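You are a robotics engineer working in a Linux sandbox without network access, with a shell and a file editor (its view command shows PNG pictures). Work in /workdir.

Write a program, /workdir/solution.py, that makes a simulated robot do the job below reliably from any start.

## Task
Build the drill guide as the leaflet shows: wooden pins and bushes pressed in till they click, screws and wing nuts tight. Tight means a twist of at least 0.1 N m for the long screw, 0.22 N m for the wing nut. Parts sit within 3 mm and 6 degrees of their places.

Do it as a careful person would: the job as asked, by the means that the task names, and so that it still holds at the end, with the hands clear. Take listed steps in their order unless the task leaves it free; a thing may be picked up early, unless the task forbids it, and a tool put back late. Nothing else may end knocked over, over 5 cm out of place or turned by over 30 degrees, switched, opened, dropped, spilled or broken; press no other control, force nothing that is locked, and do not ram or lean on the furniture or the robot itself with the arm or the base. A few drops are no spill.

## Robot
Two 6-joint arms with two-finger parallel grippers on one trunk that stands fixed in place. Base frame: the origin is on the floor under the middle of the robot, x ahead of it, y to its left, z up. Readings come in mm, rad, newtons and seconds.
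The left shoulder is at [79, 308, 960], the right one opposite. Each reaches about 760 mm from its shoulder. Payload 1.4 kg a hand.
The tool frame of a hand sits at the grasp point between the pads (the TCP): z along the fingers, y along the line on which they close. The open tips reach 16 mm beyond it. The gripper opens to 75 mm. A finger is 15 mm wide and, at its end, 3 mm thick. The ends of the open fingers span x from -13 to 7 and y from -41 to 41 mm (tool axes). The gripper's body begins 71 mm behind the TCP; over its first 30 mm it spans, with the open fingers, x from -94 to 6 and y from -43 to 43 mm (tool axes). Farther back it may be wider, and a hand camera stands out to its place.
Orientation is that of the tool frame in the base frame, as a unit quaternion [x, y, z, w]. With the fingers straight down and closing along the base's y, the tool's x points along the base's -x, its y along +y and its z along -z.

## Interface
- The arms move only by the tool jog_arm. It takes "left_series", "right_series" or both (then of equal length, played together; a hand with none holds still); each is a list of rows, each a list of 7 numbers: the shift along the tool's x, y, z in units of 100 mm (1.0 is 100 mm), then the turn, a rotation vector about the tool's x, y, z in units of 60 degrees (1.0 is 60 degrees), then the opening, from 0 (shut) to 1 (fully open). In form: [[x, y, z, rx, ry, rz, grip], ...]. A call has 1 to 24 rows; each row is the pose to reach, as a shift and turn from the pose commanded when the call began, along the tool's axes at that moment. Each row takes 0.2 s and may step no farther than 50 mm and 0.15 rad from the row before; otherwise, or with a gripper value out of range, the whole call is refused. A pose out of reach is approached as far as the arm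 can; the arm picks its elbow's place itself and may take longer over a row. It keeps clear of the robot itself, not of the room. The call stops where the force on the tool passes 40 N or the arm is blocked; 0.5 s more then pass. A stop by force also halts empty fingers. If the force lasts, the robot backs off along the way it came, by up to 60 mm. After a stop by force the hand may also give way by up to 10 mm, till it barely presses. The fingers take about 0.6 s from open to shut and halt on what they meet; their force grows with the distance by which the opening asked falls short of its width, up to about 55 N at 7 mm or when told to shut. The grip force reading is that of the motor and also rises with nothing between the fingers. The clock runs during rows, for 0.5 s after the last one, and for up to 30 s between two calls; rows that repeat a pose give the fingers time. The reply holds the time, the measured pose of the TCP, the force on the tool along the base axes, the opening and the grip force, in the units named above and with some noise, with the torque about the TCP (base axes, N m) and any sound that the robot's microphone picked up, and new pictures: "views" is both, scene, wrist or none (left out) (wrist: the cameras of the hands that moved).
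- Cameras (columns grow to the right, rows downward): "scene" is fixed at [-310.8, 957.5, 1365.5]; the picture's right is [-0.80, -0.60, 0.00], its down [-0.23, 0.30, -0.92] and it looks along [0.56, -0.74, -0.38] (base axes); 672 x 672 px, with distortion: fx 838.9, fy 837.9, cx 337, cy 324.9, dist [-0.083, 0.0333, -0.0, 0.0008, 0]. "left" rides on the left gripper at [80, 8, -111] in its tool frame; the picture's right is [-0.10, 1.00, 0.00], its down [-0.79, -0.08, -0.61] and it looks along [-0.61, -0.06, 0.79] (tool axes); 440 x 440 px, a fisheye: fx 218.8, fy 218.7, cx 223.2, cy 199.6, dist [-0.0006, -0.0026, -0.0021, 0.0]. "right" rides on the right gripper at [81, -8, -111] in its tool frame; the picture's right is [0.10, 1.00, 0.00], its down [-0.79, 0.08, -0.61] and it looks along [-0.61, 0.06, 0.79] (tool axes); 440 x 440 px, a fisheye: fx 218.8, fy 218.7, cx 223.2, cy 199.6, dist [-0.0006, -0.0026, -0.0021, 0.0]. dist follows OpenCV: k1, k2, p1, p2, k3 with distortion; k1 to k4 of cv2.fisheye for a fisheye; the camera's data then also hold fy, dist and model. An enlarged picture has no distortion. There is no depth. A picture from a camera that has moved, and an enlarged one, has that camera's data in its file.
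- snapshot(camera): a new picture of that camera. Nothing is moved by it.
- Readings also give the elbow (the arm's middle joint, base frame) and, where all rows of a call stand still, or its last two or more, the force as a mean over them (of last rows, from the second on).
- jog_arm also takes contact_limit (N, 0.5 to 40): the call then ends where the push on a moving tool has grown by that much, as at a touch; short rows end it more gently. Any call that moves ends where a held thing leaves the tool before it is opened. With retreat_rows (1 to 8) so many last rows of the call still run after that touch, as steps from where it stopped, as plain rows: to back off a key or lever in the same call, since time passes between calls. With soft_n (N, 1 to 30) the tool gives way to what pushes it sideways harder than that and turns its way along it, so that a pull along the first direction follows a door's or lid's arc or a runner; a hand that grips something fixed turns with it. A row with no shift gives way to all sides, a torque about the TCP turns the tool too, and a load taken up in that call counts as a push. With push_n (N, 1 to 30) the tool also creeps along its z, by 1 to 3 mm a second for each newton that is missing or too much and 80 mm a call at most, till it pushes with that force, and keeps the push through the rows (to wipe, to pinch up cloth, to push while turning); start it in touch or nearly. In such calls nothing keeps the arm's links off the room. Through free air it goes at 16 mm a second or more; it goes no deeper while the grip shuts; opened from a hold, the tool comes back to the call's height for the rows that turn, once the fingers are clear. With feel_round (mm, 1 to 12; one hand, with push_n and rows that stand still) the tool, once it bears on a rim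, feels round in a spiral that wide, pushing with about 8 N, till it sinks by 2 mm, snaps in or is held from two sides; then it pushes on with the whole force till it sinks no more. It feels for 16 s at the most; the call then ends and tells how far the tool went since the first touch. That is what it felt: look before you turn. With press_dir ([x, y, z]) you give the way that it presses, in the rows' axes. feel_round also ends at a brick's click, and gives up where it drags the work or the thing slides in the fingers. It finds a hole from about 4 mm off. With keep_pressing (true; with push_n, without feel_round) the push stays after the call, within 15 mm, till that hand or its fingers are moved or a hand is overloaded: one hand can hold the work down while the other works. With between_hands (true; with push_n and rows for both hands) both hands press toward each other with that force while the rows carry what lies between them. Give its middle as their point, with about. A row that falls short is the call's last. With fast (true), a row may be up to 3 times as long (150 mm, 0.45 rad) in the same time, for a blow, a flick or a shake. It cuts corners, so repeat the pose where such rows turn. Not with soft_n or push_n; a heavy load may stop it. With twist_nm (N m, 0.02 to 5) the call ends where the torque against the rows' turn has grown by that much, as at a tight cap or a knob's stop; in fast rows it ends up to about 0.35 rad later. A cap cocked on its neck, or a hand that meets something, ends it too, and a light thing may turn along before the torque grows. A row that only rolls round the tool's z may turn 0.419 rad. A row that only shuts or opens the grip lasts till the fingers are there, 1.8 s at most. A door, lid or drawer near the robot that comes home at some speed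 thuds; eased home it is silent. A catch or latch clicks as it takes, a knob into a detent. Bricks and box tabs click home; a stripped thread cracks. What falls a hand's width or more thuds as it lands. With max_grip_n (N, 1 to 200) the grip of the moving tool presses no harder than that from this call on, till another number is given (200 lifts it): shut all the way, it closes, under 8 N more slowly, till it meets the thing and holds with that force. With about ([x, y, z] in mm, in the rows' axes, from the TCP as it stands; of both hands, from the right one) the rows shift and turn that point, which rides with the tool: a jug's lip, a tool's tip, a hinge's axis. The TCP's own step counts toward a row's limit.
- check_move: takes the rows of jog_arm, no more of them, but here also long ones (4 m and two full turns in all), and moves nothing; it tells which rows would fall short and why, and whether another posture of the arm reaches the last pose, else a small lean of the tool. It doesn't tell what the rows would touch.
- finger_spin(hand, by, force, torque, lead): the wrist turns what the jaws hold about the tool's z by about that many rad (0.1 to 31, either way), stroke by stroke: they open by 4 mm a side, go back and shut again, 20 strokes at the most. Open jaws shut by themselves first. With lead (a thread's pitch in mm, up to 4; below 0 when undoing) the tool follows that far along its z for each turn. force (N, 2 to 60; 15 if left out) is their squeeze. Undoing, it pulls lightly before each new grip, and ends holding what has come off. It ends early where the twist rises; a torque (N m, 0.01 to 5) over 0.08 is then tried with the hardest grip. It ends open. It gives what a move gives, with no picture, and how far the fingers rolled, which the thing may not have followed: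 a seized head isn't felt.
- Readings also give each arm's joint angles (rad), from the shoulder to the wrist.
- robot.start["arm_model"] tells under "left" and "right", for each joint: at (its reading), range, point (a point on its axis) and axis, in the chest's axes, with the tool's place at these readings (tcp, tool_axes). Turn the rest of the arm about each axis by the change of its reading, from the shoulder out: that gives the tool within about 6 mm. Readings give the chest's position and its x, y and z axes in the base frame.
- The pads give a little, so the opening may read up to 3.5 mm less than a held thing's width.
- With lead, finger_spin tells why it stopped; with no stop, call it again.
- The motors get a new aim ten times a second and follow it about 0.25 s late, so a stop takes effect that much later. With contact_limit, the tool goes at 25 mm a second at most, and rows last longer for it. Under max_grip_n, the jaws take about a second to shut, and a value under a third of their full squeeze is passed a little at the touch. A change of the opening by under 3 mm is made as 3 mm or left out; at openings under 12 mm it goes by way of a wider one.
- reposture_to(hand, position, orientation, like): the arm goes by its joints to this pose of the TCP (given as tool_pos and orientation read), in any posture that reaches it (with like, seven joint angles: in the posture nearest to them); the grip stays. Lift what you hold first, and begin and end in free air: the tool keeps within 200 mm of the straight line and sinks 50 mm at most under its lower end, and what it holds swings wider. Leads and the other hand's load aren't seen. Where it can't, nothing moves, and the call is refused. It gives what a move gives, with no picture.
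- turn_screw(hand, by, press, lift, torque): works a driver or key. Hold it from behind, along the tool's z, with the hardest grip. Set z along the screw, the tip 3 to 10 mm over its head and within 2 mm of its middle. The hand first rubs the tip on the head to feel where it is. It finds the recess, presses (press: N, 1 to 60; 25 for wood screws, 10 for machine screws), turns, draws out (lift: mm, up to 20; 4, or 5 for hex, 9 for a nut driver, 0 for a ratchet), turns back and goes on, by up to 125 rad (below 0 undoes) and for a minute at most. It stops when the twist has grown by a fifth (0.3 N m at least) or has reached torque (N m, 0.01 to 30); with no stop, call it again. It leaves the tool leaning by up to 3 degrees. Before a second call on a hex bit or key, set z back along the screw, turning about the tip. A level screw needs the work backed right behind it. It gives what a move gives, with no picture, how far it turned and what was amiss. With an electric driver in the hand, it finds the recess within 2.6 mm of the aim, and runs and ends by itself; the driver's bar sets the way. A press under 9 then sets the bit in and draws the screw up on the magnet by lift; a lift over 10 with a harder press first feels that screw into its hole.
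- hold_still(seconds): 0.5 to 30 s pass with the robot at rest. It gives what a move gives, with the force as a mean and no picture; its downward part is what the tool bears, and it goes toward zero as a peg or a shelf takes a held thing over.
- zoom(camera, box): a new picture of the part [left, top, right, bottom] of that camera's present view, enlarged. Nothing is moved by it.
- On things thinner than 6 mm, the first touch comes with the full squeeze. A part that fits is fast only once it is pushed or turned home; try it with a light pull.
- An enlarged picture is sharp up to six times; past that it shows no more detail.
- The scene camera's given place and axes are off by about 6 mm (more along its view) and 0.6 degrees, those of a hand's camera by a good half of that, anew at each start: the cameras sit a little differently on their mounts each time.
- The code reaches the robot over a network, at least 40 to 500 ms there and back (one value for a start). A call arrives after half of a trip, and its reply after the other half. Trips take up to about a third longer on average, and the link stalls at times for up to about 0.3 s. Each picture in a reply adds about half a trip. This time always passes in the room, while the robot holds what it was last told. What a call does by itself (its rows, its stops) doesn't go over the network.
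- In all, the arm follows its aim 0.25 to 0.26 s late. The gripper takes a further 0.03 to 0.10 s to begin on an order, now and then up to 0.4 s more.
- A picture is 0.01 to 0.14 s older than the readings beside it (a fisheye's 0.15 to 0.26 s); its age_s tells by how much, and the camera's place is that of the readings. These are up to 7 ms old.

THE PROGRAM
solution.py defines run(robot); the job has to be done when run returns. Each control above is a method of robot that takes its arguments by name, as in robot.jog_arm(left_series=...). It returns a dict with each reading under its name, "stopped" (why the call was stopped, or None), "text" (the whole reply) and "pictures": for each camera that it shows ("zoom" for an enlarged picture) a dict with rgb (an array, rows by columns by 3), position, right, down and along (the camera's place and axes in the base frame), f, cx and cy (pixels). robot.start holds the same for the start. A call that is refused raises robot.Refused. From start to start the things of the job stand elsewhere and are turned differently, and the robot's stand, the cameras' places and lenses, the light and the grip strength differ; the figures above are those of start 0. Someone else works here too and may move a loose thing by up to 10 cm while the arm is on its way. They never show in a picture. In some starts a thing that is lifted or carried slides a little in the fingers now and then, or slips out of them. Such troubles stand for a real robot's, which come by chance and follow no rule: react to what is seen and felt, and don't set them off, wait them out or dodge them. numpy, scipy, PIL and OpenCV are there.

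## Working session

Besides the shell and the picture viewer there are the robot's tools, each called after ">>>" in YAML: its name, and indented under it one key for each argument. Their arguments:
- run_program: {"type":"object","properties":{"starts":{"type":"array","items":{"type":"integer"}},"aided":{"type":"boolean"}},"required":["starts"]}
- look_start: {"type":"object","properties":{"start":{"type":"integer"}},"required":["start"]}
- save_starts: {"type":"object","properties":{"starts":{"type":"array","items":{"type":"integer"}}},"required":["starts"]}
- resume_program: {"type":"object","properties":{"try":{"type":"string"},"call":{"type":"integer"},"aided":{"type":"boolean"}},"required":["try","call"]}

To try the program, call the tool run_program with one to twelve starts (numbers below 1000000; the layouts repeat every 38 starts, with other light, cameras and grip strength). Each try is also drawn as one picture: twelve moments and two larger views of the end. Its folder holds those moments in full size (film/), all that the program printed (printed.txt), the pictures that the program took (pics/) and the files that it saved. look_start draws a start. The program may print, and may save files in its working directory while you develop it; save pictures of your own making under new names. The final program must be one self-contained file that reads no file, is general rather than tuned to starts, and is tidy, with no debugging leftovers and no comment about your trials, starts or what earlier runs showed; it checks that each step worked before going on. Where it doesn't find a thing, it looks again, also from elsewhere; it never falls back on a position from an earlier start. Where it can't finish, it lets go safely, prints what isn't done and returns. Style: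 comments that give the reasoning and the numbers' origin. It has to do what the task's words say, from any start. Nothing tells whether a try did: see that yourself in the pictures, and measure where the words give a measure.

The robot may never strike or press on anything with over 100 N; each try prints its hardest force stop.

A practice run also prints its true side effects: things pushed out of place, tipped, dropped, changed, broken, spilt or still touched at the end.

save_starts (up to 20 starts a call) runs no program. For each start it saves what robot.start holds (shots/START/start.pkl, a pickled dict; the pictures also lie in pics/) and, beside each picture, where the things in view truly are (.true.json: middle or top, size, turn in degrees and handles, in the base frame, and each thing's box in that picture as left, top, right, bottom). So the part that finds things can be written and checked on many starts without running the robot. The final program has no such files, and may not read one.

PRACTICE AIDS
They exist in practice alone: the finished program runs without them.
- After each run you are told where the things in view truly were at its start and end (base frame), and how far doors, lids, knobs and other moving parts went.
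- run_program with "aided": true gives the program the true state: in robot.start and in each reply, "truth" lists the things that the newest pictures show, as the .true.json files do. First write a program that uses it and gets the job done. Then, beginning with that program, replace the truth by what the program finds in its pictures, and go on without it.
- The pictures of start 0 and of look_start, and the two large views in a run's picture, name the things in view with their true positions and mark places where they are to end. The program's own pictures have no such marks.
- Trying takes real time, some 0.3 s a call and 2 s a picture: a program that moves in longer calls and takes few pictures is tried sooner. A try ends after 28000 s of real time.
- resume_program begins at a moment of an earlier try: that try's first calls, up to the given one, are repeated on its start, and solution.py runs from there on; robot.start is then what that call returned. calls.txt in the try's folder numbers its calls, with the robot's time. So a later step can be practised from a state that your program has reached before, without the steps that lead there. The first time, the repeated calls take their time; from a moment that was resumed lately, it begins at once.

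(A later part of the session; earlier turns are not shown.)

```bash
cd /workdir; cat src/70_handling* src/75_seating*
```

```text
# ======================================================================================
# Taking and putting
# ======================================================================================

HOVER = 22.0  # mm over a grasp: the fingers do not hide the part yet
TIP = np.array([2.0, 0, 17])  # in the tool's frame: what touches first at a usual lean
SURE = 0.33  # the bare mat bears a part's edges out to 0.25 at the most
SURE_SLAB = 0.48  # the mat's edge and grain can pass for the long sides of a slab
SLABS = ("board", "fence", "plate")


def slab_fit(solid, T, views, cover=(), reach=3.0, pivot=None):
    return fit(solid, T, views, freedom((3 * X, 3 * Y, 0.4 * Z), (0.02 * Z,)), reach, cover, pivot)


def look_at(cell, arm, thing):
    """Updates a part's pose from close by. False where it is not there."""
    if thing.kind in SLABS:
        view, cover = arm.snapshot(), neighbours(cell, thing, thing.middle)
        guesses = [thing.pose @ flat_pose(0, 0, 0, yaw) for yaw in np.radians((-3, -1.5, 0, 1.5, 3))]
        T = search(thing.solid, guesses, [view], grid(8, 1.5), cover, most=200)[0]
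        T, support = slab_fit(thing.solid, T, [view], cover)
    else:
        view = arm.close_up(place(thing.pose, thing.solid.corners), 12)
        T, support = recognise(cell, thing.kind, thing.middle, [view], view_grid(view, thing.middle, 9, 0.8, 0.55), thing)
    note("look", thing.kind, (view, thing.solid, T), support, place(T, thing.solid.middle) - thing.middle, tilt_of(T))
    found = support > (SURE_SLAB if thing.kind in ("fence", "plate") else SURE)
    if found:
        cell.move(thing, nearest_alike(thing.kind, T, thing.pose))
    return found


def come_down(arm, goal, floor):
    """Lowers the open hand to a grasp. Where a pad has to meet the part very low, it feels for the floor."""
    arm.follow(arm.line(shifted(goal, 4 * Z), 6))
    arm.trim(shifted(goal, 4 * Z), up=4.5)
    room = place(goal, finger_points(arm.opening))[:, 2].min() - floor
    pad = place(goal, 12 * Z)[2] - abs(goal[2, 1]) * arm.opening
    lower(arm, goal, room + 4 if pad - floor < 6.5 else 0, 1.8)
    if arm.bearing() - arm.free < 1.8:
        arm.trim(goal, 1.5, 1.8)
    elif np.hypot(*(goal - arm.pose())[:2, 3]) > 2:  # leaning fingers skid forward as they touch
        level = arm.pose()[2, 3] - goal[2, 3] + 0.7
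        arm.relax()
        arm.trim(shifted(goal, level * Z), 1.5, 1.5, 3)


def lower(arm, goal, depth, most, touching=False):
    """Goes down past `goal` by up to `depth`, holding its x and y, till something bears `most` N.

    Returns how far below the goal the tool has come. Unless it may be touching already, its
    first readings tell what force is read with nothing borne.
    """
    readings = [arm.bearing()]
    for _ in range(30):
        if not touching:
            arm.free = np.median(readings[:3])
        miss, load = goal[:3, 3] - arm.pose()[:3, 3], readings[-1] - arm.free
        sunk = miss[2] - FLEX * max(load, 0)
        note("lower", miss, load)
        if sunk > depth - 0.7 or load > most:
            break
        across = np.clip(miss * (0.7, 0.7, 0), -2, 2)
        # In free air a step of the aim goes straight down; in touch it has to be a straight force.
        stopped = (arm.nudge(push=min(1.5 + load / 3, 0.7 + most - load), wait=1) if load > 1.8
                   else arm.nudge(across - Z * min(depth - sunk + 0.5, 3.0 if sunk < 3 else 5.0), wait=1))
        if stopped:
            raise Trouble(f"the {arm.name} hand was stopped on its way down: {stopped}")
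        readings.append(arm.bearing())
    return sunk


def take(cell, thing, grasp):
    """Takes a part with a planned grasp. False where the part turns out to lie otherwise."""
    arm, expected = grasp.arm, thing.pose
    cell.travel(arm, shifted(grasp.pose, HOVER * Z), grasp.opening)
    if not look_at(cell, arm, thing):
        raise Lost(thing, "is not where it was seen")
    goal = thing.pose @ inverse(expected) @ grasp.pose
    if gap(goal, grasp.pose)[0] > 8 or gap(goal, grasp.pose)[1] > 0.12 or np.isinf(cramp(cell.obstacles(thing), arm, shifted(goal, 1.5 * Z), arm.opening)):
        return False
    come_down(arm, goal, floor_at(cell, thing.middle[None], thing)[0])
    before = arm.pose()
    # Shut in two steps, the fingers do not flick away a part that they have caught badly.
    width = arm.grip(grasp.width - 6)
    if arm.opening and width > grasp.width - 4:
        width = arm.grip(0)
    note("grip", width, grasp.width, (inverse(goal) @ before)[:3, 3], (inverse(before) @ arm.pose())[:3, 3])
    if not grasp.width - 4 < width < grasp.width + 2.5:
        thing.failures += 1
        let_go(cell, arm, grasp.opening)
        return False
    # The pads centre the part; along and across them it is where the hand came to rest.
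    arm.held, arm.hold = thing, pose((inverse(blend(before, arm.pose(), 0.5)) @ goal)[:3, 3] * (1, 0, 1)) @ grasp.hold
    arm.span, arm.taken_from = width, goal @ grasp.hold
    arm.rise(26)
    return True


def let_go(cell, arm, opening):
    """Opens the fingers and gets clear. If one is under the part, it is first drawn out like a spatula."""
    arm.relax()
    under = abs(arm.pose()[2, 1]) > 0.7
    arm.grip(arm.width() + 6 if under else opening)
    if arm.held:
        arm.held.pose, arm.held = arm.pose() @ arm.hold, None
    if under:
        arm.follow([shifted(arm.pose(), unit(arm.pose()[:3, 2] * (1, 1, 0)) * -way) for way in range(4, 25, 4)])
    arm.rise(HOVER - 2)


def put_down(cell, arm, target, opening):
    """Sets the held part down on a level top, by touch. One that has slipped may hang lower than is known."""
    thing = arm.held
    doubt = 14 * thing.lost
    cell.travel(arm, shifted(target @ inverse(arm.hold), (10 + doubt) * Z))
    if not thing.lost:
        look_in_hand(arm, arm.snapshot() if thing.kind in SLABS else arm.close_up(place(arm.pose() @ arm.hold, thing.solid.corners), 12))
    goal = target @ inverse(arm.hold)
    arm.follow(arm.line(shifted(goal, (4 + doubt) * Z), 3))
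    lower(arm, goal, 10 + doubt, 2.2 + WEIGHTS.get(thing.kind, 0))
    let_go(cell, arm, opening)
    if thing.kind in RIGHTS_ITSELF and tilt_of(thing.pose) < 35:
        thing.pose = swung(thing.pose, thing.pose[:3, 3], unit(np.cross(thing.pose[:3, 2], Z)) * np.radians(tilt_of(thing.pose)))
    thing.pose = let_down(cell, thing.kind, thing.pose, thing)


def look_in_hand(arm, view, afresh=True):
    """Updates the hold from a picture.

    afresh: the part has been carried, so it may have slid down or turned between the pads.
    """
    solid, T = arm.held.solid, view.tool @ arm.hold
    closing, pad = view.tool[:3, 1], place(view.tool, 11 * Z)
    level = unit(np.cross(closing, Z))
    # Seen end on, a part hardly shows its tilt: fit after fit would let that drift if it were left as free.
    shifts, tilt = ((2 * Z, 2.5 * unit(pad - view.eye)), 0.015) if afresh else ((), 0.004)
    free = freedom((*shifts, 0.6 * level, 0.5 * closing), (tilt * closing, tilt * level, 0.02 * Z))
    guesses = [(T, 0)]
    if afresh:
        # Of the slides between the pads that look alike, the likeliest: 3 mm up or down are as likely as 1.4 mm level.
        upward = unit(np.cross(place(T, solid.middle) - view.eye, closing))
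        slide = 3 ** 2 * upward[2] * Z + 1.4 ** 2 * (upward @ level) * level
        slides = np.array([up * slide / np.sqrt(slide @ upward) + side * closing
                           for up in np.arange(-2.4, 2.5, 0.16) for side in (-1, -0.5, 0, 0.5, 1)])
        guesses += [(search(solid, [swung(T, pad, closing * angle)], [view], slides, most=200)[0], 0.02 + 0.6 * abs(angle))
                    for angle in (0, -0.06, 0.06, -0.13, 0.13)]
    fits = [(*fit(solid, guess, [view], free, 1.2 if afresh else 0.6, pivot=pad), doubt) for guess, doubt in guesses]
    T, support, _ = max(fits, key=lambda result: result[1] - result[2])
    note("in hand", arm.held.kind, (view, solid, T), support, (T - view.tool @ arm.hold)[:3, 3], np.degrees(turn_vector(inverse(arm.hold) @ inverse(view.tool) @ T)))
    if support < 0.25:
        raise Lost(arm.held, "does not sit in the fingers as it was taken")
    arm.hold = inverse(view.tool) @ T


# ======================================================================================
# Setting a part into its seat
# ======================================================================================

class Seat:
    """Where a part belongs, in the board's frame.

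    travel: how far it goes down after it has met the rim of its hole, or the top of its peg.
    caught: from that depth on it cannot tip out any more. early: how much sooner than at the
    bottom the hand may let go.
    """

    def __init__(self, kind, position, travel, caught, early, push=6):
        self.kind, self.local, self.travel, self.caught, self.early = kind, pose(position), travel, caught, early
        self.push, self.entered, self.depth = push, 3.5 if kind in SLABS else 1.3, travel - early + 2

    def poses(self, cell):
        """All poses in which the part is right."""
        T = cell.board.pose @ self.local
        return T @ SPINS if self.kind in ROUND or self.kind == "wing nut" else np.array(flips(self.kind, T))

    def places(self, cell, thing):
        return Places(cell, thing, self.poses(cell), early=self.early,
                      measure=turning_strain if self.kind == "wing nut" else fine_strain)


# The leaflet's steps 2 to 10, in its order.
SEATS = ([Seat("pin", (40, y, 9), 12, 5, 2, 14) for y in (48, -48)]
         + [Seat("fence", (40, 0, 21), 32, 8, 1, 8), Seat("plate", (30, 0, 41), 12, 5, 1, 9)]
         + [Seat("screw", (40, y, 15), 38, 8, 24) for y in (80, -80)]
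         + [Seat("red bush" if i % 2 else "blue bush", (17, 96 - 32 * i, 42), 11, 5, 0) for i in range(7)]
         + [Seat("stop block", (-0.4, y, 21), 29, 6, 1) for y in (155, -155)]
         + [Seat("washer", (0, y, 41), 9, 3, 4) for y in (155, -155)]
         + [Seat("wing nut", (0, y, 43), 7, 1.5, 3) for y in (155, -155)]
         + [Seat("index pin", (41, 0, 42), 11, 4, 2)])
ON_PLATE = ("screw", "blue bush", "red bush", "index pin")


def sight_work(cell, kind, views, point, reach=7.0):
    """Fits what a part of this kind is set onto; the whole work is moved with it.

    Only what is rigid with the part's seat is fitted; all else just hides things.
    Its height is left as it is: the arm knows that better than a picture's scale tells it.
    Returns how well the pictures bear the fit out.
    """
    rigid = ("plate",) if kind in ON_PLATE else ("board", "pin", "fence")
    members = [thing for thing in cell.things if thing.kind in rigid and (thing.seat or thing.kind == "board")]
    solid = Solid.joined([(thing.solid, inverse(members[0].pose) @ thing.pose) for thing in members])
    solid.middle = place(inverse(members[0].pose), point)
    arm = views[0].arm
    if arm.held:
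        arm.held.pose = views[0].tool @ arm.hold
    cover = [(thing.solid, thing.pose) for thing in cell.things if thing not in members
             and np.linalg.norm(thing.middle - point) < thing.solid.radius + 90]
    T = search(solid, [members[0].pose], views, view_grid(views[-1], point, reach, reach / 8, 0), cover, most=200)[0]
    T, support = fit(solid, T, views, freedom((3 * X, 3 * Y), (0.012 * Z,)), max(reach / 4, 0.8), cover)
    note("work", kind, (views[-1], solid, T), support, place(T, solid.middle) - point, np.degrees(heading(T[:3, 0])))
    if support > 0.45:
        cell.move(members[0], T)
    return support


class Setting:
    """A held part on its way into its seat, where it is to lie in the pose `target`."""

    SPOTS = grid(4, 0.4)

    def __init__(self, cell, arm, seat, target):
        self.cell, self.arm, self.seat, self.thing = cell, arm, seat, arm.held
        self.board = cell.board
        self.local = inverse(self.board.pose) @ target
        self.touch = 2.2 + WEIGHTS.get(seat.kind, 0)  # N
        self.felt = np.zeros(3)  # by so much a touch has shown the pictures to be off
        self.tried = np.zeros((0, 3))  # where, beside the hole as it is seen, the part has come down
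        self.lead = 0.5 * unit((target[:3, 3] - arm.base()) * (1, 1, 0))  # how far from its aim it lands

    def entry(self):
        """The part's pose where it meets the rim of its hole, or the top of its peg."""
        return shifted(self.board.pose @ self.local, self.seat.travel * Z)

    def mouth(self):
        """The tool's pose for that."""
        return shifted(self.entry() @ inverse(self.arm.hold), self.felt)

    def likeliest_spot(self):
        """The hole is within some 1.5 mm of where it is seen, and mostly takes a part that lands within 1 mm."""
        def near(points):
            return np.exp(-0.5 * ((self.SPOTS[:, None] - points) ** 2).sum(-1))

        belief = np.exp(-0.5 * (self.SPOTS ** 2).sum(1) / 1.5 ** 2) * (1 - 0.8 * near(self.tried)).prod(1)
        return self.SPOTS[(near(self.SPOTS) @ belief).argmax()]

    def picture(self):
        return self.arm.close_up(place(self.arm.pose() @ self.arm.hold, self.thing.solid.corners), 16)

    def first_look(self, offset):
        self.cell.travel(self.arm, shifted(self.mouth(), offset))
        views = [self.arm.snapshot()] + ([] if self.thing.kind in SLABS else [self.picture()])
        look_in_hand(self.arm, views[-1])
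        if sight_work(self.cell, self.thing.kind, views, self.entry()[:3, 3]) < 0.6 and seek_work(self.cell, views[:1]) > 8:
            raise Trouble("the board is not where it was seen")

    def feel_level(self):
        """Sets the part down beside its seat, to learn where along the camera's ray it is held.

        One camera cannot tell a part that is lower from one that is nearer; a touch can.
        """
        arm, obstacles = self.arm, self.cell.obstacles()
        # Only across the ray is the part's place sure enough for it to miss the hole.
        across = unit(np.cross((self.entry() - self.mouth() @ arm.eye())[:3, 3], Z))
        aside = max(6 * across, -6 * across, key=lambda v: obstacles.around(arm, shifted(self.mouth(), v), arm.width()))
        self.first_look(14 * Z + aside)
        beside = shifted(self.mouth(), aside)
        arm.follow(arm.line(shifted(beside, 6 * Z), 6))
        arm.trim(shifted(beside, 6 * Z), 1.5, 5)
        depth = lower(arm, beside, 10, self.touch)
        ray = (beside @ arm.hold - beside @ arm.eye())[:3, 3]
        note("felt", depth, arm.bearing() - arm.free)
        if depth < -7:
            raise Lost(self.thing, "touches sooner than it could as it was taken")
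        self.felt = self.felt - ray / ray[2] * depth

    def try_mouth(self, spot):
        """Comes down on the seat from just above. Returns where it lands, and how deep it goes at a light touch."""
        arm = self.arm
        if self.thing.kind in SLABS:
            # A slab would hide the pins, so it is looked at on their near side.
            self.first_look(12 * Z - 42 * self.board.pose[:3, 0])
            arm.follow(arm.line(shifted(self.mouth(), 8 * Z), 8))
        else:
            arm.follow([shifted(arm.pose(), 4 * Z), shifted(self.mouth(), 4 * Z)])
            view = self.picture()
            look_in_hand(arm, view, afresh=False)
            sight_work(self.cell, self.thing.kind, [view], self.entry()[:3, 3], 3)
        aim = shifted(self.mouth(), spot - self.lead)
        arm.trim(shifted(aim, 4 * Z), 0.7, 5, 3)
        depth = lower(arm, aim, self.seat.depth, self.touch)
        landed = (arm.pose() - self.mouth())[:3, 3] * (1, 1, 0)
        note("hop", (arm.pose() - self.mouth())[:3, 3], depth, spot, self.lead)
        self.tried = np.vstack([self.tried, landed])
        self.lead = np.clip(self.lead + 0.6 * (landed - spot), -2.5, 2.5)
        return shifted(self.mouth(), landed), depth

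    def catch_thread(self):
        """Turns a nut on the stud's end under a light push, then tries it with a light pull."""
        arm, start, obstacles = self.arm, self.arm.pose(), self.cell.obstacles()
        stroke = [swung(start, (start @ arm.hold)[:3, 3], -Z * np.radians(STEP * i)) for i in range(24)]
        stroke[1:] = itertools.takewhile(lambda T: arm.slack(T) > 0.05 and obstacles.around(arm, T, 40) > 0, stroke[1:])
        arm.send([arm.aim_for(T, push=3) for T in stroke], twist_nm=0.4)
        end = arm.pose()
        arm.follow([shifted(end, height * Z) for height in (3, 6, 9)])  # 9 mm pull with about 3 N
        note("caught", len(stroke), (end - start)[:3, 3], (arm.pose() - end)[:3, 3], arm.bearing() - arm.free, (self.picture(),))
        if arm.pose()[2, 3] < end[2, 3] + 4:
            arm.follow([end])
            return True
        arm.follow([shifted(T, 9 * Z) for T in stroke[::-1]])
        return False

    def set_in(self):
        """Returns whether the part has gone in so far that it cannot tip out.

        The arm is too soft to slide a part to its hole (it sticks, then jumps), so each try
        comes from above.
        """
        if self.thing.kind not in SLABS:
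            self.feel_level()
        for attempt in range(6):
            hole, depth = self.try_mouth(self.likeliest_spot() if attempt else np.zeros(3))
            if self.thing.kind == "wing nut":
                if self.catch_thread():
                    return True
                continue
            if depth > self.seat.entered:
                depth = lower(self.arm, hole, self.seat.depth, self.seat.push, touching=True)
                note("pushed", (self.arm.pose() - self.mouth())[:3, 3], depth, (self.picture(),))
            if self.seat.entered < depth < self.seat.caught:
                self.arm.wiggle(5, 9)
                depth = lower(self.arm, hole, self.seat.depth, self.seat.push, touching=True)
                note("wiggled", (self.arm.pose() - self.mouth())[:3, 3], depth, (self.picture(),))
            if depth > self.seat.caught:
                return True
        self.arm.rise(12)
        return False


def reach_for(cell, point, tip, opening, *without, onward=0 * Z):
    """The arm, and its pose, that most easily puts a point of the tool on a point of the bench and moves on from there."""
    obstacles, best = cell.obstacles(*without), (np.inf, None, None)
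    axes = [hand_axes(yaw, lean) for yaw in range(-120, 121, 15) for lean in range(-15, 61, 5)]
    tools = np.array([pose(point - R @ tip, R) for R in axes])
    for arm in cell.arms:
        costs = (strain(arm, tools) + strain(arm, pose(onward) @ tools)) / 2
        for i in np.argsort(costs)[:60]:
            if costs[i] < best[0]:
                best = min(best, (costs[i] + cramp(obstacles, arm, tools[i], opening), arm, tools[i]), key=lambda b: b[0])
    if best[1] is None:
        raise Trouble(f"no hand gets at the place {point.round()}")
    return best[1:]


def measure(cell, arm, thing):
    """How high (mm) a part stands over its seat, and how well the picture shows it there."""
    board, seat = cell.board, thing.seat
    local = inverse(board.pose) @ nearest_alike(thing.kind, board.pose @ seat.local, thing.pose)
    view = arm.snapshot() if thing.kind in SLABS else arm.close_up(place(board.pose @ local, thing.solid.corners), 14)
    sight_work(cell, thing.kind, [view], place(board.pose @ local, seat.travel * Z))
    home, cover = board.pose @ local, neighbours(cell, thing, thing.middle)
    turns = np.radians(np.arange(-90, 90, 7.5) if thing.kind == "wing nut" else [0])
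    T = search(thing.solid, [home @ flat_pose(0, 0, 0, yaw) for yaw in turns], [view], np.outer(np.arange(-2, seat.travel + 1, 0.4), Z), cover, most=200)[0]
    free = freedom((3 * Z, 0.3 * X, 0.3 * Y), (0.02 * X, 0.02 * Y, 0.05 * Z))
    T, support = fit(thing.solid, T, [view], free, 1, cover, pivot=home[:3, 3] + seat.travel * Z)
    note("high", thing.kind, (view, thing.solid, T), support, (T - home)[:3, 3])
    if support > SURE:
        thing.pose = T
    return (thing.pose - home)[2, 3], support


def press(cell, thing, force):
    """Presses on a part's top with the fingertips, till it clicks or bears `force`. Returns its height then."""
    # The tips stand either side of a bush's bore and of a stud.
    opening, tip = {"blue bush": 9, "red bush": 9, "stop block": 14, "washer": 14}.get(thing.kind, 0), TIP

    def top():
        return place(thing.pose, thing.solid.high[2] * Z)

    arm, T = reach_for(cell, top(), tip, opening, thing)
    cell.travel(arm, shifted(T, 12 * Z), 24)
    measure(cell, arm, thing)
    arm.grip(opening)
    T = shifted(T, top() - place(T, tip))
    arm.follow(arm.line(shifted(T, 3 * Z), 4))
    arm.trim(shifted(T, 3 * Z), 1.0, 5)
    lower(arm, T, 8, 2.2)
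    arm.heard = ""
    for _ in range(16):
        load = arm.bearing() - arm.free
        note("push", (arm.pose() - T)[:3, 3], load)
        # The robot stops a push at 40 N, but a quarter of a second late: a last quick step gets past that.
        step = force + 1.5 - load if load > 28 else min(4, force + 1.5 - load)
        if "snap" in arm.heard or load > force or arm.nudge(push=step, rows=2, wait=0):
            break
    note("pressed", (arm.close_up([top(), top() - 20 * Z], 16),))
    arm.follow([blend(arm.pose(), shifted(T, 12 * Z), share) for share in (0.3, 0.6, 1)])
    arm.grip(24)
    thing.clicked = "snap" in arm.heard
    return measure(cell, arm, thing)[0]
```

```bash
cd /workdir; cat src/78_turning* src/80_staging* 
```

```text
# ======================================================================================
# Turning screws and nuts
# ======================================================================================

STEP = 7.5  # degrees of a stroke per row: half a turn is one call


def stroke_for(cell, thing, centre, opening, span, tip=TIP):
    """The arm and the tool poses of an easy clockwise stroke of the fingertips round a point.

    The more the hand leans, the farther it reaches, but the less of its pads is on the part.
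    """
    obstacles, best = cell.obstacles(thing), (-np.inf, None, None)
    for arm, lean in itertools.product(cell.arms, (10, 16, 22, 28)):
        tools = np.array([pose(centre - R @ tip, R) for R in (hand_axes(yaw, lean) for yaw in np.arange(200, -200, -STEP))])
        slacks = arm.slack(tools)
        free = [slack > 0.08 and obstacles.around(arm, shifted(T, 3 * Z), opening) > 0.2 for T, slack in zip(tools, slacks)]
        for first in range(len(tools)):
            count = min((free[first:] + [False]).index(False), round(span / STEP) + 1)
            worth = count - lean + 10 * min(slacks[first:first + count].min(initial=1), 0.3)
            if count > 5 and worth > best[0]:
                best = worth, arm, tools[first:first + count]
    if best[1] is None:
        raise Trouble(f"no hand can turn the {thing.kind}")
    return best[1:]


def pivot_of(start, end):
    """The upright axis round which one pose has turned into another."""
    motion = end @ inverse(start)
    return np.r_[np.linalg.solve(np.eye(2) - motion[:2, :2], motion[:2, 3] + motion[:2, 2] * start[2, 3]), 0]


def tighten_screw(cell, thing):
    """Turns a screw by its head, with the fingertips on the plate, till it will go no farther.

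    The pads slip on the head at about 0.14 N m. That is over the twist that is asked and
    does the thread no harm, so the screw is tight once strokes meet 0.1 N m near their start.
    """
    under_head = place(cell.board.pose @ thing.seat.local, 38 * Z)
    arm, tools = stroke_for(cell, thing, under_head, 20, 160)
    cell.travel(arm, shifted(tools[0], 20 * Z), 24)
    measure(cell, arm, thing)
    axis = place(cell.board.pose @ thing.seat.local, 38 * Z)
    tools = pose(axis - under_head) @ tools
    arm.opening = 20
    arm.follow(arm.line(shifted(tools[0], 7 * Z), 5))
    arm.trim(shifted(tools[0], 7 * Z), up=4)
    tools = pose(-Z * lower(arm, tools[0], 5, 1.8)) @ tools
    drift, stops = np.zeros(3), 0
    for _ in range(26):  # the thread takes six turns
        pressed = pose(drift - 1.5 * Z) @ tools
        if arm.grip(0) < 2:
            break
        start = arm.pose()
        stopped = arm.follow(pressed[1:], wait=0, twist_nm=0.1)
        reached = int(np.argmin([gap(arm.pose(), T)[1] for T in tools]))
        note("stroke", arm.width(), reached, drift, (start - tools[0])[:3, 3], (arm.pose() - tools[reached])[:3, 3], arm.bearing(), bool(stopped))
        if arm.width() < 2:
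            break
        stops = stops + 1 if stopped and reached < 6 and arm.width() > 8 else 0  # the head reads 9.3 mm
        if stopped:
            arm.follow(pressed[reached:reached + 4])
        elif reached > 11:  # the head has led the hand round its true axis
            drift = np.clip(drift + 0.6 * (pivot_of(start, arm.pose()) - axis * (1, 1, 0) - drift), -3, 3)
        if stops == 3:
            break
        arm.grip(20)
        first = shifted(tools[0], drift)
        arm.follow([*(pose(drift - 1.5 * Z) @ tools)[reached:0:-2], shifted(first, -1.5 * Z)], fast=True)
        arm.trim(first, 1.5, 9, 2)
        if arm.pose()[2, 3] > first[2, 3] + 1:
            lower(arm, first, 0.5, 1.8)
    arm.grip(20)
    arm.rise(20)
    return stops == 3 and measure(cell, arm, thing)[0] < 2


def tighten_nut(cell, thing):
    """Turns a wing nut down till it takes about 0.45 N m, twice what is asked.

    The fingers shut on the hub and drive the wings with their edges, which they meet 25 degrees
    past square. Where the hand cannot go back so far, shutting them turns the nut on by itself.
    """
    board, tip = cell.board, np.array([-1.0, 0, 17])
    centre = place(board.pose @ thing.seat.local, 5 * Z)
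    arm, tools = stroke_for(cell, thing, centre, 48, 180, tip)
    span, first = STEP * (len(tools) - 1), shifted(tools[0], -centre)

    def tool(angle, height):
        axis = place(board.pose @ thing.seat.local, (5 + height) * Z)
        return swung(shifted(first, axis), axis, -Z * np.radians(angle))

    def sweep(start, end, height):
        return [tool(angle, height) for angle in np.linspace(start, end, int(np.ceil(abs(end - start) / STEP)) + 2)[1:]]

    def turned(T):
        return (np.degrees(heading(first[:3, 1]) - heading(T[:3, 1])) + 90) % 360 - 90

    cell.travel(arm, tool(0, 26), 50)
    for _ in range(20):  # the thread takes five turns
        height, support = measure(cell, arm, thing)
        if support < SURE:
            raise Trouble("the wing nut does not show on its stud")
        angle = np.clip((turned(thing.pose) + 110 + 45) % 180 - 45, 0, span)
        arm.follow(sweep(0, angle, height + 5))
        arm.trim(tool(angle, height), 1.2, 2, 3)
        width = arm.grip(0)
        arm.follow(sweep(angle, span, height - 0.5), wait=1, twist_nm=0.3)
        start = angle  # DEV
        angle = turned(arm.pose())
        while arm.twist() < 0.58 and angle < span - 3:  # the roll joint's friction is 0.1 N m of that
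            angle += 6
            arm.follow([tool(angle, height - 0.5)])
        tight = arm.twist() >= 0.58
        note("stroke", height, support, start, width, angle, (arm.pose() - tool(angle, height))[:3, 3], arm.bearing(), arm.twist(), arm.read("ft_torque")[2], arm.width())
        arm.follow([arm.pose()])
        arm.grip(50)
        if tight:
            break
        arm.follow(sweep(turned(arm.pose()), 0, height + 8)[::-2][::-1], fast=True)
    arm.rise(26)
    return tight and measure(cell, arm, thing)[0] < 2


# ======================================================================================
# Getting a part into a hand that can build it in
# ======================================================================================

# Tilts (degrees) from which a part settles upright when it is let go: at most 60 % of what would tip it.
RIGHTS_ITSELF = {"wing nut": (0, -14, 14, -28, 28), "blue bush": (0, -7, 7), "red bush": (0, -7, 7)}


def free_spots(cell, thing):
    """Places for a small part on the mat or on the board's near strip, and how crowded or risky each is."""
    board = cell.board
    pieces = [place(other.pose, part) for other in cell.things if other is not thing for part in other.solid.parts
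              if part is not board.solid.parts[0]] + FURNITURE + cell.lane
    on_mat = block(np.arange(MAT_X[0] + 45, 600, 25), np.arange(MAT_Y[0] + 60, MAT_Y[1] - 30, 25), (MAT,))
    on_board = place(board.pose, block((-38,), np.arange(-100, 101, 25), (21,)))
    rooms = read_plan(distance_plan(pieces + board.pieces), on_mat), read_plan(distance_plan(pieces), on_board)
    points, room = np.vstack([on_mat, on_board]), np.concatenate(rooms) - thing.solid.radius
    brink = np.maximum(1 - (points[:, 0] - MAT_X[0]) / 100, 0)  # what rolls off the table is gone for good
    return points[room > 8], (2 * np.maximum(1 - room / 40, 0) ** 2 + 4 * brink ** 2)[room > 8]


def upright_stands(cell, thing, seat):
    """Places where a part may stand and wait, each costed by how easily it then gets to its seat."""
    points, crowding = free_spots(cell, thing)
    goal = seat.poses(cell)[:1, :3, 3]
    costs = crowding + np.min([ease(arm, points) + ease(arm, goal, fine_strain) for arm in cell.arms], 0)
    good = np.argsort(costs)[:60]
    poses, totals = [], []
    for tilt, yaw in itertools.product(RIGHTS_ITSELF.get(thing.kind, (0,)), range(0, 360, 30)):
        T = resting(cell, thing.kind, points[0], tilt, yaw, thing)
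        poses += [shifted(T, point - points[0]) for point in points[good]]
        totals += list(costs[good] + abs(tilt) / 12)
    return Places(cell, thing, poses, totals, early=1.5 * (thing.kind == "wing nut"))


def lying_stands(cell, thing, places):
    """Places where a part may lie and wait, each costed by the grasp that then takes it to `places`.

    Its heading matters: a block has to end square to the fence, and a part that is to end
    upright has to be taken with the hand leaning far over.
    """
    points, crowding = free_spots(cell, thing)
    shape = resting(cell, thing.kind, Z * TABLE, {"screw": 86, "stop block": 0}.get(thing.kind, 90), 0, thing)
    moves = np.array([flat_pose(*(point - Z * TABLE), yaw) for point in points for yaw in np.arange(24) * np.pi / 12])
    tools, parts, widths, costs = candidates(Thing(thing.kind, shape), (0,))
    usable = np.nonzero((costs < 0.7) & (lowest_of_hand(tools, widths) > TABLE + 0.3))[0]
    onward = []
    for arm in cell.arms:
        holds = [(i, inverse(tools[i]) @ parts[i]) for i in usable]
        holds.sort(key=lambda pair: costs[pair[0]] + places.bounds(arm, pair[1]).min())
        options = ((arm, i, costs[i] + places.best(arm, hold, widths[i] + 6)[0]) for i, hold in holds[:80])
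        onward += itertools.islice((option for option in options if np.isfinite(option[2])), 8)
    if not onward:
        return None
    totals = np.array([np.where(places.obstacles.under_body(moves @ tools[i]), cost + strain(arm, moves @ tools[i]), np.inf)
                       for arm, i, cost in onward]) + np.repeat(crowding, 24)
    fetching = np.min([ease(arm, points) + ease(arm, thing.middle[None]) for arm in cell.arms], 0)
    good = np.argsort(totals.min(0) + np.repeat(fetching, 24))[:500]

    def later(n):
        k = good[n // 2]
        arm, i, _ = onward[totals[:, k].argmin()]
        return cramp(places.obstacles, arm, moves[k] @ tools[i], widths[i] + 10)

    # Rolled over it lies the same, but can be put there from another hold.
    poses = [moves[k] @ shape @ flat_pose(0, 0, 0, roll) for k in good for roll in (0, np.pi)]
    return Places(cell, thing, poses, np.repeat(totals.min(0)[good], 2), later=later)


def stands_aside(cell, thing, lying, early=2):
    """Places for a part that is only to be out of the way: upright if that can be, else as in the pose `lying`."""
    points, crowding = free_spots(cell, thing)
    costs = crowding + np.min([ease(arm, points) + ease(arm, thing.middle[None]) for arm in cell.arms], 0)
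    good, poses, totals = np.argsort(costs)[:25], [], []
    upright = [] if thing.kind in ("pin", "screw") else [(np.eye(4), 0)]
    for (T, cost), spin in itertools.product(upright + [(lying, 3)], SPINS[::2]):
        T = let_down(cell, thing.kind, pose(points[0], spin[:3, :3] @ T[:3, :3]) @ pose(-thing.solid.middle), thing)
        poses += [shifted(T, point - points[0]) for point in points[good]]
        totals += list(costs[good] + cost)
    return Places(cell, thing, poses, totals, early=early)


def set_aside(cell, arm):
    """Puts the held part down wherever its hold allows, if need be from a few mm up. A slab goes back to where it lay."""
    thing, target = arm.held, None
    thing.pose = arm.pose() @ arm.hold
    for early in (2, 8, 20):
        if target is None and thing.kind not in SLABS:
            target = stands_aside(cell, thing, arm.taken_from, early).best(arm, arm.hold, arm.width() + 6)[1]
    try:
        put_down(cell, arm, arm.taken_from if target is None else target, arm.width() + 10)
    except NoWay:  # then it is left on whatever is below it
        lower(arm, arm.pose(), 140, 2.2 + WEIGHTS.get(thing.kind, 0))
        let_go(cell, arm, arm.width() + 10)
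        thing.lost = True


def move_to(cell, thing, places):
    """Takes a part and puts it down in one of the places. False where no hand can do that."""
    for _ in range(6):
        grasp = choose_grasp(cell, thing, places) or choose_grasp(cell, thing, places, SKEWS)
        if grasp is None:
            return False
        if take(cell, thing, grasp):
            put_down(cell, grasp.arm, places.best(grasp.arm, grasp.hold, grasp.width + 6)[1], grasp.width + 10)
            thing.failures = 0
            if not look_at(cell, grasp.arm, thing):
                raise Lost(thing, "does not lie as it was put down")
            return True
    raise Trouble(f"the {thing.kind} could not be taken")


def free_up(cell, thing):
    """For a part that cannot be got any farther: moves it as it lies, or else a neighbour that hems it in."""
    room = distance_plan(thing.pieces)
    near = sorted((other for other in cell.loose() if read_plan(room, other.middle) < 70), key=lambda other: read_plan(room, other.middle))
    for other in near:
        if move_to(cell, other, stands_aside(cell, other, other.pose)):
            break


def plan(cell, thing, seat, moves, skews=(0,)):
    """The next move of a part: a grasp, its places, and whether they are the seat. None if there is none.

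    moves: how often it has been put down already. Each time makes another one less welcome.
    """
    options, bother = [], 2.5 + 3 * moves - 2 * thing.failures

    def consider(places, extra, last=False):
        grasp = places and choose_grasp(cell, thing, places, skews)
        if grasp:
            options.append((grasp.cost + extra, grasp, places, last))

    def wanting(level):
        return not options or min(option[0] for option in options) > level

    places = seat.places(cell, thing)
    consider(places, 0, last=True)
    if thing.kind not in SLABS + ("screw", "stop block") and wanting(bother):
        places = upright_stands(cell, thing, seat)
        consider(places, bother)
        bother += 2.5
    if thing.kind not in SLABS + ("washer",) and wanting(bother + 5):
        consider(lying_stands(cell, thing, places), bother)
    note("plan", thing.kind, thing.middle, round(tilt_of(thing.pose)), [(round(float(o[0]), 1), o[1].arm.name[0], round(lean_of(o[1].pose)), o[3]) for o in options])
    return min(options, key=lambda option: option[0])[1:] if options else None


def deliver(cell, thing, seat):
    """Brings a part, by as many moves as it takes, into the fingers that will set it in.

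    Returns that arm, and the pose in which it can best set the part in.
    """
    moves = 0
    for _ in range(12):
        step = plan(cell, thing, seat, moves) or plan(cell, thing, seat, moves, SKEWS)
        if step is None:
            free_up(cell, thing)
            step = plan(cell, thing, seat, moves)
        if step is None:
            thing.failures += 1
            raise Trouble(f"no hand gets the {thing.kind} at {thing.middle.round()} to its seat")
        grasp, places, last = step
        if take(cell, thing, grasp):
            arm = grasp.arm
            target = places.best(arm, arm.hold, grasp.width + 6)[1] if last else None
            if target is None:
                target = places.best(arm, grasp.hold, grasp.width + 6)[1]
            if last:
                return arm, target
            put_down(cell, arm, target, grasp.width + 12)
            moves, thing.failures = moves + 1, 0
    raise Trouble(f"the {thing.kind} could not be taken")
```

```bash
cd /workdir; cat src/85_board* src/88_search* src/90_job*
```

```text
# ======================================================================================
# Drawing the board into reach
# ======================================================================================

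STUDS = np.array([(0, 155, 38), (0, -155, 38)], float)  # where the pads take them, in the board's frame
FINGER_ROOM = 16.0  # mm beside a slab: for a finger, its play and the error of putting down


def beyond_reach(cell, T):
    """By how much (mm) the worst seat is beyond easy reach with the board at T.

    Up to 515 mm from its foot an arm leans its hand by under 15 degrees; to turn it by half a
    turn there, as a nut needs, it has to be nearer.
    """
    seats = place(T, [seat.local[:3, 3] for seat in SEATS])
    distances = np.min([np.hypot(*(seats - arm.base())[:, :2].T) for arm in cell.arms], 0)
    return (distances - [480 if seat.kind == "wing nut" else 515 for seat in SEATS]).max()


def work_place(cell):
    """Where the board is to stand: no nearer than it has to be, and by a way clear of racks and washers."""
    room, board = distance_plan(FURNITURE + [lathe((36, z), x=x, y=y) for x, y, z in WASHER_PLACES]), cell.board

    def clear(T):
        return all(read_plan(room, place(blend(board.pose, T, share), board.solid.skin)).min() > 12 for share in (1, 0.75, 0.5))

    poses = [flat_pose(x, y, MAT) for x in range(395, 580, 5) for y in range(-180, -30, 5)]
    return min(filter(clear, poses), default=board.pose,
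               key=lambda T: max(beyond_reach(cell, T), 0) + 0.1 * gap(T, board.pose)[0])


def towed(T, stud, point):
    """The board's pose once a stud is drawn to a point: the other end follows like a trailer's axle."""
    for hitch in np.linspace(place(T, stud), point, 12):
        T = flat_pose(0, 0, MAT, heading((hitch - place(T, stud * (1, -1, 1))) * np.sign(stud[1])) - np.pi / 2)
        T = shifted(T, (hitch - place(T, stud)) * (1, 1, 0))
    return T


def free_pull(cell, stud, goal):
    """The shift by which a stud can be drawn towards its place before the board is askew or near something."""
    board, riders = cell.board, cell.on_board()
    room = np.minimum(distance_plan([piece for thing in cell.things if thing not in riders for piece in thing.pieces]),
                      distance_plan(FURNITURE) + FINGER_ROOM - 6)
    least = min(read_plan(room, place(board.pose, board.solid.skin)).min() - 1, FINGER_ROOM)
    most = max(abs(heading(board.pose[:3, 0])), np.radians(9))
    start, shift = place(board.pose, stud), np.zeros(3)
    for point in np.linspace(start, place(goal, stud), 50):
        T = towed(board.pose, stud, point)
        if abs(heading(T[:3, 0])) > most + 0.001 or read_plan(room, place(T, board.solid.skin)).min() < least:
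            break
        shift = (point - start) * (1, 1, 0)
    return shift


def pull(cell, stud, shift):
    """Draws the board along by one of its studs."""
    board, pad = cell.board, 10 * Z
    start = place(board.pose, stud)
    arm, T = reach_for(cell, start, pad, 22, onward=shift)
    cell.travel(arm, shifted(T, 30 * Z), 22)
    if not look_at(cell, arm, board):
        raise Lost(board, "is not where it was seen")
    there = shifted(T, place(board.pose, stud) - start)
    arm.follow(arm.line(there, 5))
    arm.trim(there, 1.5, 3)
    if 4 < arm.grip(0) < 10:
        # The aim is a little high: the board's end had better hang in the fingers than be pressed on the mat.
        end = shifted(T, shift + 2 * Z)
        if not arm.follow(arm.line(end, 6)):
            arm.trim(end, 2.5, 6, 2)
        note("pulled", shift, (arm.pose() - end)[:3, 3], arm.width(), arm.read("contact_force"))
        arm.follow([shifted(arm.pose(), Z * min(T[2, 3] - arm.pose()[2, 3], 0))])
        cell.move(board, towed(board.pose, stud, place(arm.pose(), pad)))
    let_go(cell, arm, 26)
    if not look_at(cell, arm, board):
        raise Lost(board, "has not followed the hand")


def clear_away(cell, corners):
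    """Takes the small parts off a stretch of the mat."""
    room = distance_plan([corners])
    for thing in cell.loose():
        on_mat = np.vstack(thing.pieces)[:, 2].min() < MAT + 5
        if on_mat and read_plan(room, np.vstack(thing.pieces)).min() < FINGER_ROOM + 2:
            move_to(cell, thing, stands_aside(cell, thing, thing.pose))


def front_place(cell, slab, y):
    """The free place for a slab that is nearest the mat's front edge, if that gains 10 mm; else None."""
    others = [piece for other in cell.things if other.kind in SLABS and other is not slab for piece in other.pieces]
    room, half = distance_plan(others + FURNITURE), slab.solid.high[0]
    for x in np.arange(MAT_X[0] - 5 + half, slab.pieces[0][:, 0].max() - half - 10, 2):
        if read_plan(room, place(flat_pose(x, y, MAT), slab.solid.skin)).min() > FINGER_ROOM:
            return flat_pose(x, y, MAT)
    return None


def make_way(cell, goal):
    """Moves the plate or the fence out of the board's way. False where neither can give more room.

    The plate fits on the board, before the pins and best between the studs; the fence does not.
    """
    slabs = [slab for kind in ("plate", "fence") for slab in cell.all(kind) if slab not in cell.on_board()]
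    options = [(slab, cell.board.pose @ pose((-39, y, 21))) for slab in slabs if slab.kind == "plate" for y in (0, -80, 80)]
    options += [(slab, front_place(cell, slab, goal[1, 3])) for slab in slabs]
    for slab, T in options:
        if T is not None and slab_in_reach(cell, T):
            clear_away(cell, place(T, slab.solid.corners))
            if move_to(cell, slab, Places(cell, slab, flips(slab.kind, T))):
                return True
    return False


def slab_in_reach(cell, T):
    """A slab is gripped across, so the hand cannot lean forward to reach it: 510 mm ahead is the limit."""
    return T[0, 3] - np.mean([arm.base()[0] for arm in cell.arms]) < 510


def bring_board(cell):
    """Draws the board to where the hands can work on it, or as far as the fence lying before it needs.

    While the fence's seat is in reach, fence and plate are left lying: built in, they are out of the way.
    """
    board, goal = cell.board, work_place(cell)
    if beyond_reach(cell, board.pose) < max(beyond_reach(cell, goal), 0) + 20:
        return
    way = np.vstack([place(T, board.solid.corners) for T in (board.pose, goal)])
    cell.lane = [np.vstack([way, place(goal, board.solid.corners) * (0, 1, 1) + X * MAT_X[0]])]
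    for _ in range(24):
        if np.linalg.norm(place(board.pose, STUDS) - place(goal, STUDS), axis=1).max() < 14:
            break
        clear_away(cell, np.vstack([place(T, board.solid.corners) for T in (board.pose, goal)]))
        stud, shift = max(((stud, free_pull(cell, stud, goal)) for stud in STUDS), key=lambda pair: np.linalg.norm(pair[1]))
        if np.linalg.norm(shift) > 7:
            pull(cell, stud, shift)
        elif slab_in_reach(cell, board.pose @ pose((65, 0, 0))) or not make_way(cell, goal):
            break


# ======================================================================================
# Looking for what is missing
# ======================================================================================

def look_from(cell, point, height, swing=0):
    """Brings the nearer hand over a point, turned aside by `swing` degrees. Returns its arm."""
    arm = min(cell.arms, key=lambda arm: np.linalg.norm(point - arm.base()))
    T = cell.viewpoint(arm, *(point + height * Z), np.degrees(heading(point - arm.base())) + swing, 10)
    if T is None:
        raise Trouble(f"no camera gets a view of the place {point.round()}")
    cell.travel(arm, T, 75)
    return arm


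def views_round(cell, point):
    """Pictures of all within 12 cm of a point. The camera trails the fingers, so they go beyond it."""
    points = [np.clip(point + (x, y, 0), (400, -490, MAT), (600, 400, MAT)) for x, y in ((-10, 0), (40, 75), (110, 0), (40, -75))]
    return [look_from(cell, point, 110).snapshot() for point in points]


def work_shape(cell):
    """The board with the slabs that are built onto it, as one shape."""
    slabs = [thing for thing in cell.things if thing is cell.board or thing.seat and thing.kind in SLABS]
    return Solid.joined([(thing.solid, inverse(cell.board.pose) @ thing.pose) for thing in slabs])


def seek_work(cell, views):
    """Looks for the board up to 10 cm from its known place. Returns how far (mm) it is found to have moved."""
    board, solid = cell.board, work_shape(cell)
    cover = [(arm.held.solid, arm.pose() @ arm.hold) for arm in cell.arms if arm.held]
    guesses = [board.pose @ flat_pose(*point, yaw) for point in grid(90, 30) for yaw in np.radians(np.arange(-12, 13, 3))]
    guesses = search(solid, guesses, views, grid(18, 3), cover, keep=5, most=120)
    T, support = max((slab_fit(solid, T, views, cover, 4) for T in guesses), key=lambda result: result[1])
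    known = slab_fit(solid, board.pose, views, cover)[1]
    note("seek", (views[0], solid, T), support, known, (T - board.pose)[:3, 3], np.degrees(heading(T[:3, 0])))
    if support < max(known + 0.1, SURE_SLAB):
        return 0.0
    moved = np.linalg.norm(place(T, STUDS) - place(board.pose, STUDS), axis=1).max()
    cell.move(board, T)
    return moved


def slab_guesses(cell, slab, views):
    """Poses of a slab, the best borne out first: by its colour or its holes, and where it last was."""
    if slab.kind == "plate":
        found = [[find_pattern(view, dark_spots(view), PLATE_HOLES, top + 12, 9) for view in views] for top in (MAT, MAT + 21)]
        rough = [commonest([T for T, *_ in filter(None, level)]) for level in found if any(level)]
    else:
        rough = [T for T in [find_slab(views, slab.kind)] if T is not None]
    settled = [settle_slab(work_shape(cell) if slab is cell.board else slab.solid, T, views) for T in rough + [slab.pose]]
    return [T for T, _ in sorted(settled, key=lambda result: -result[1])]


def look_for(cell, thing, views):
    """Moves a thing to where the pictures show one that is not known. Each such place is checked from close by."""
    if thing.kind in SLABS:
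        guesses = slab_guesses(cell, thing, views)
    else:
        guesses = [found.pose for found in find_parts(cell, thing.kind, 4, views, on_slabs=True)]
    for T in guesses:
        cell.move(thing, T)
        if look_at(cell, look_from(cell, thing.middle, 100 if thing.kind in SLABS else 45), thing):
            thing.lost = False
            return True
    return False


def fallen_in(cell, thing):
    """Whether a part that was lost over the seat that is to be filled next is in that seat."""
    for seat in [seat for seat in SEATS if all(other.seat is not seat for other in cell.things)][:1]:
        home, last = cell.board.pose @ seat.local, thing.pose
        if seat.kind == thing.kind and np.hypot(*(thing.middle - home[:3, 3])[:2]) < 20:
            thing.seat, thing.pose = seat, nearest_alike(thing.kind, home, last)
            thing.lost = measure(cell, look_from(cell, thing.middle, 45), thing)[1] < SURE_SLAB
            if not thing.lost:
                return True
            thing.seat, thing.pose = None, last
    return False


def find_again(cell, thing):
    """Looks round a lost thing's last place, then everywhere. A part that is not found is struck off."""
    views = views_round(cell, thing.middle)
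    if read_plan(distance_plan(cell.board.pieces), thing.middle) < 40:  # it may be the board that has moved
        seek_work(cell, views)
    if fallen_in(cell, thing):
        return
    if thing is not cell.board:
        cell.things.remove(thing)
    if not (look_for(cell, thing, views) or look_for(cell, thing, tour(cell))):
        raise Trouble(f"the {thing.kind} is nowhere to be seen")
    if thing is not cell.board:
        cell.things.append(thing)


def next_part(cell, seat):
    """The loose part that is likely to get to a seat most easily. If none is known, one is looked for."""
    things = [thing for thing in cell.all(seat.kind) if not thing.seat]
    if not things:
        things = [Thing(seat.kind, cell.board.pose)]
        if not look_for(cell, things[0], tour(cell)):
            raise Trouble(f"no {seat.kind} is to be seen")
        cell.things += things
    goal = place(cell.board.pose, seat.local[:3, 3])
    return min(things, key=lambda thing: 200 * thing.failures + 2 * min(tilt_of(thing.pose), 90) + np.linalg.norm(thing.middle - goal))


# ======================================================================================
# The job
# ======================================================================================

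def take_stock(cell):
    """Calibrates the arms and finds the parts. Pins and washers are first looked for in their holders."""
    cell.things = []
    for arm in cell.arms:
        arm.errors = 0 * arm.errors
        arm.anchor()
    views, fingers = survey(cell)
    poses = calibrate(cell, views, fingers)
    if "board" not in poses:
        raise Trouble("the board is nowhere to be seen")
    cell.things = [Thing(kind, T) for kind, T in poses.items()]
    cell.things += [Thing("pin", pose(point)) for point in PIN_PLACES] + [Thing("washer", pose(point)) for point in WASHER_PLACES]
    # The plainest first: what is known is left out of the search for the rest.
    for kind in ("stop block", "blue bush", "red bush", "index pin", "wing nut", "screw"):
        cell.things += find_parts(cell, kind, sum(seat.kind == kind for seat in SEATS), views)
    note("stock", -1, [(t.kind, *t.middle.round().tolist(), round(tilt_of(t.pose))) for t in cell.things], cell)


def height_in_seat(cell, thing, arm=None):
    """How high a part stands over its seat. It is looked at from several sides before it counts as lost."""
    for swing in (0, -40, 40) if arm is None else (None, 0, -40, 40):
        if swing is not None:
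            arm = look_from(cell, thing.middle, 45, swing)
        height, support = measure(cell, arm, thing)
        if support > SURE:
            return height
    thing.seat = None
    raise Lost(thing, "is not in its seat")


def put_in(cell, seat):
    """Sets a part loosely into a seat. Returns the part, and the arm that is over it."""
    thing = next_part(cell, seat)
    arm, target = deliver(cell, thing, seat)
    setting, arm.heard = Setting(cell, arm, seat, target), ""
    if not (setting.set_in() or setting.set_in()):
        thing.failures += 1
        raise Trouble(f"the {seat.kind} does not go in")
    let_go(cell, arm, arm.width() + 12)
    thing.seat, thing.clicked, thing.failures = seat, "snap" in arm.heard, 0
    thing.pose = nearest_alike(seat.kind, cell.board.pose @ seat.local, thing.pose)
    return thing, arm


def build_in(cell, seat):
    """Fills a seat and makes its part fast. Called again after trouble, it goes on where it was."""
    seated = [(thing, None) for thing in cell.things if thing.seat is seat]
    thing, arm = seated[0] if seated else put_in(cell, seat)
    height = height_in_seat(cell, thing, arm)
    if seat.kind == "screw":
        done = tighten_screw(cell, thing)
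    elif seat.kind == "wing nut":
        done = tighten_nut(cell, thing)
    elif seat.kind == "pin" or "bush" in seat.kind:
        height = height if thing.clicked else press(cell, thing, min(32 + 7 * thing.failures, 46))
        # A click may have gone unheard: a part that lies flush after three hard pushes is home.
        done = thing.clicked or thing.failures >= 2 and height < 1
    else:
        done = height < 1.5 or press(cell, thing, min(12 + 8 * thing.failures, 28)) < 2.5
    if not done:
        thing.failures += 1
        if seat.kind == "stop block" and thing.failures > 1 and height > 10:  # it hangs on the fence: it is set in anew
            thing.seat, thing.failures = None, 0
        raise Trouble(f"the {seat.kind} is not home")


def free_hands(cell):
    """Puts down what the hands hold, and opens them where they are shut on something fixed."""
    for arm in cell.arms:
        thing = arm.held
        if thing and arm.width() < 1.5:
            thing.pose, thing.lost, arm.held = let_down(cell, thing.kind, arm.pose() @ arm.hold, thing), True, None
        if arm.held:
            arm.rise(32)  # it may be in a hole or over a stud
            set_aside(cell, arm)
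        elif arm.opening == 0:
            let_go(cell, arm, arm.width() + 12)


def persist(cell, robot, step, *arguments):
    """Does a step. After trouble the hands are freed, lost things are found, and it is begun anew."""
    for _ in range(10):
        try:
            free_hands(cell)
            for thing in [thing for thing in cell.things if thing.lost]:
                find_again(cell, thing)
            step(cell, *arguments)
            return True
        except (Trouble, robot.Refused) as trouble:
            print(f"Trouble: {trouble}")
            note("TROUBLE", trouble)
    return False


def stand_clear(cell):
    for arm in cell.arms:
        cell.park(arm)


def run(robot):
    cell, undone = Cell(robot), list(SEATS)
    if persist(cell, robot, take_stock):
        for seat in SEATS:
            # The board is drawn near before the first step, and again once fence and plate are on it.
            if seat is SEATS[0] or seat is SEATS[4]:
                persist(cell, robot, bring_board)
                cell.lane = []
            if not persist(cell, robot, build_in, seat):
                break
            undone.remove(seat)
            note("DONE", SEATS.index(seat), seat.kind, cell)
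    for thing in cell.things:
        thing.lost = False
    persist(cell, robot, stand_clear)
    print(f"Not done: {', '.join(seat.kind for seat in undone)}." if undone else "The drill guide is built.")
```

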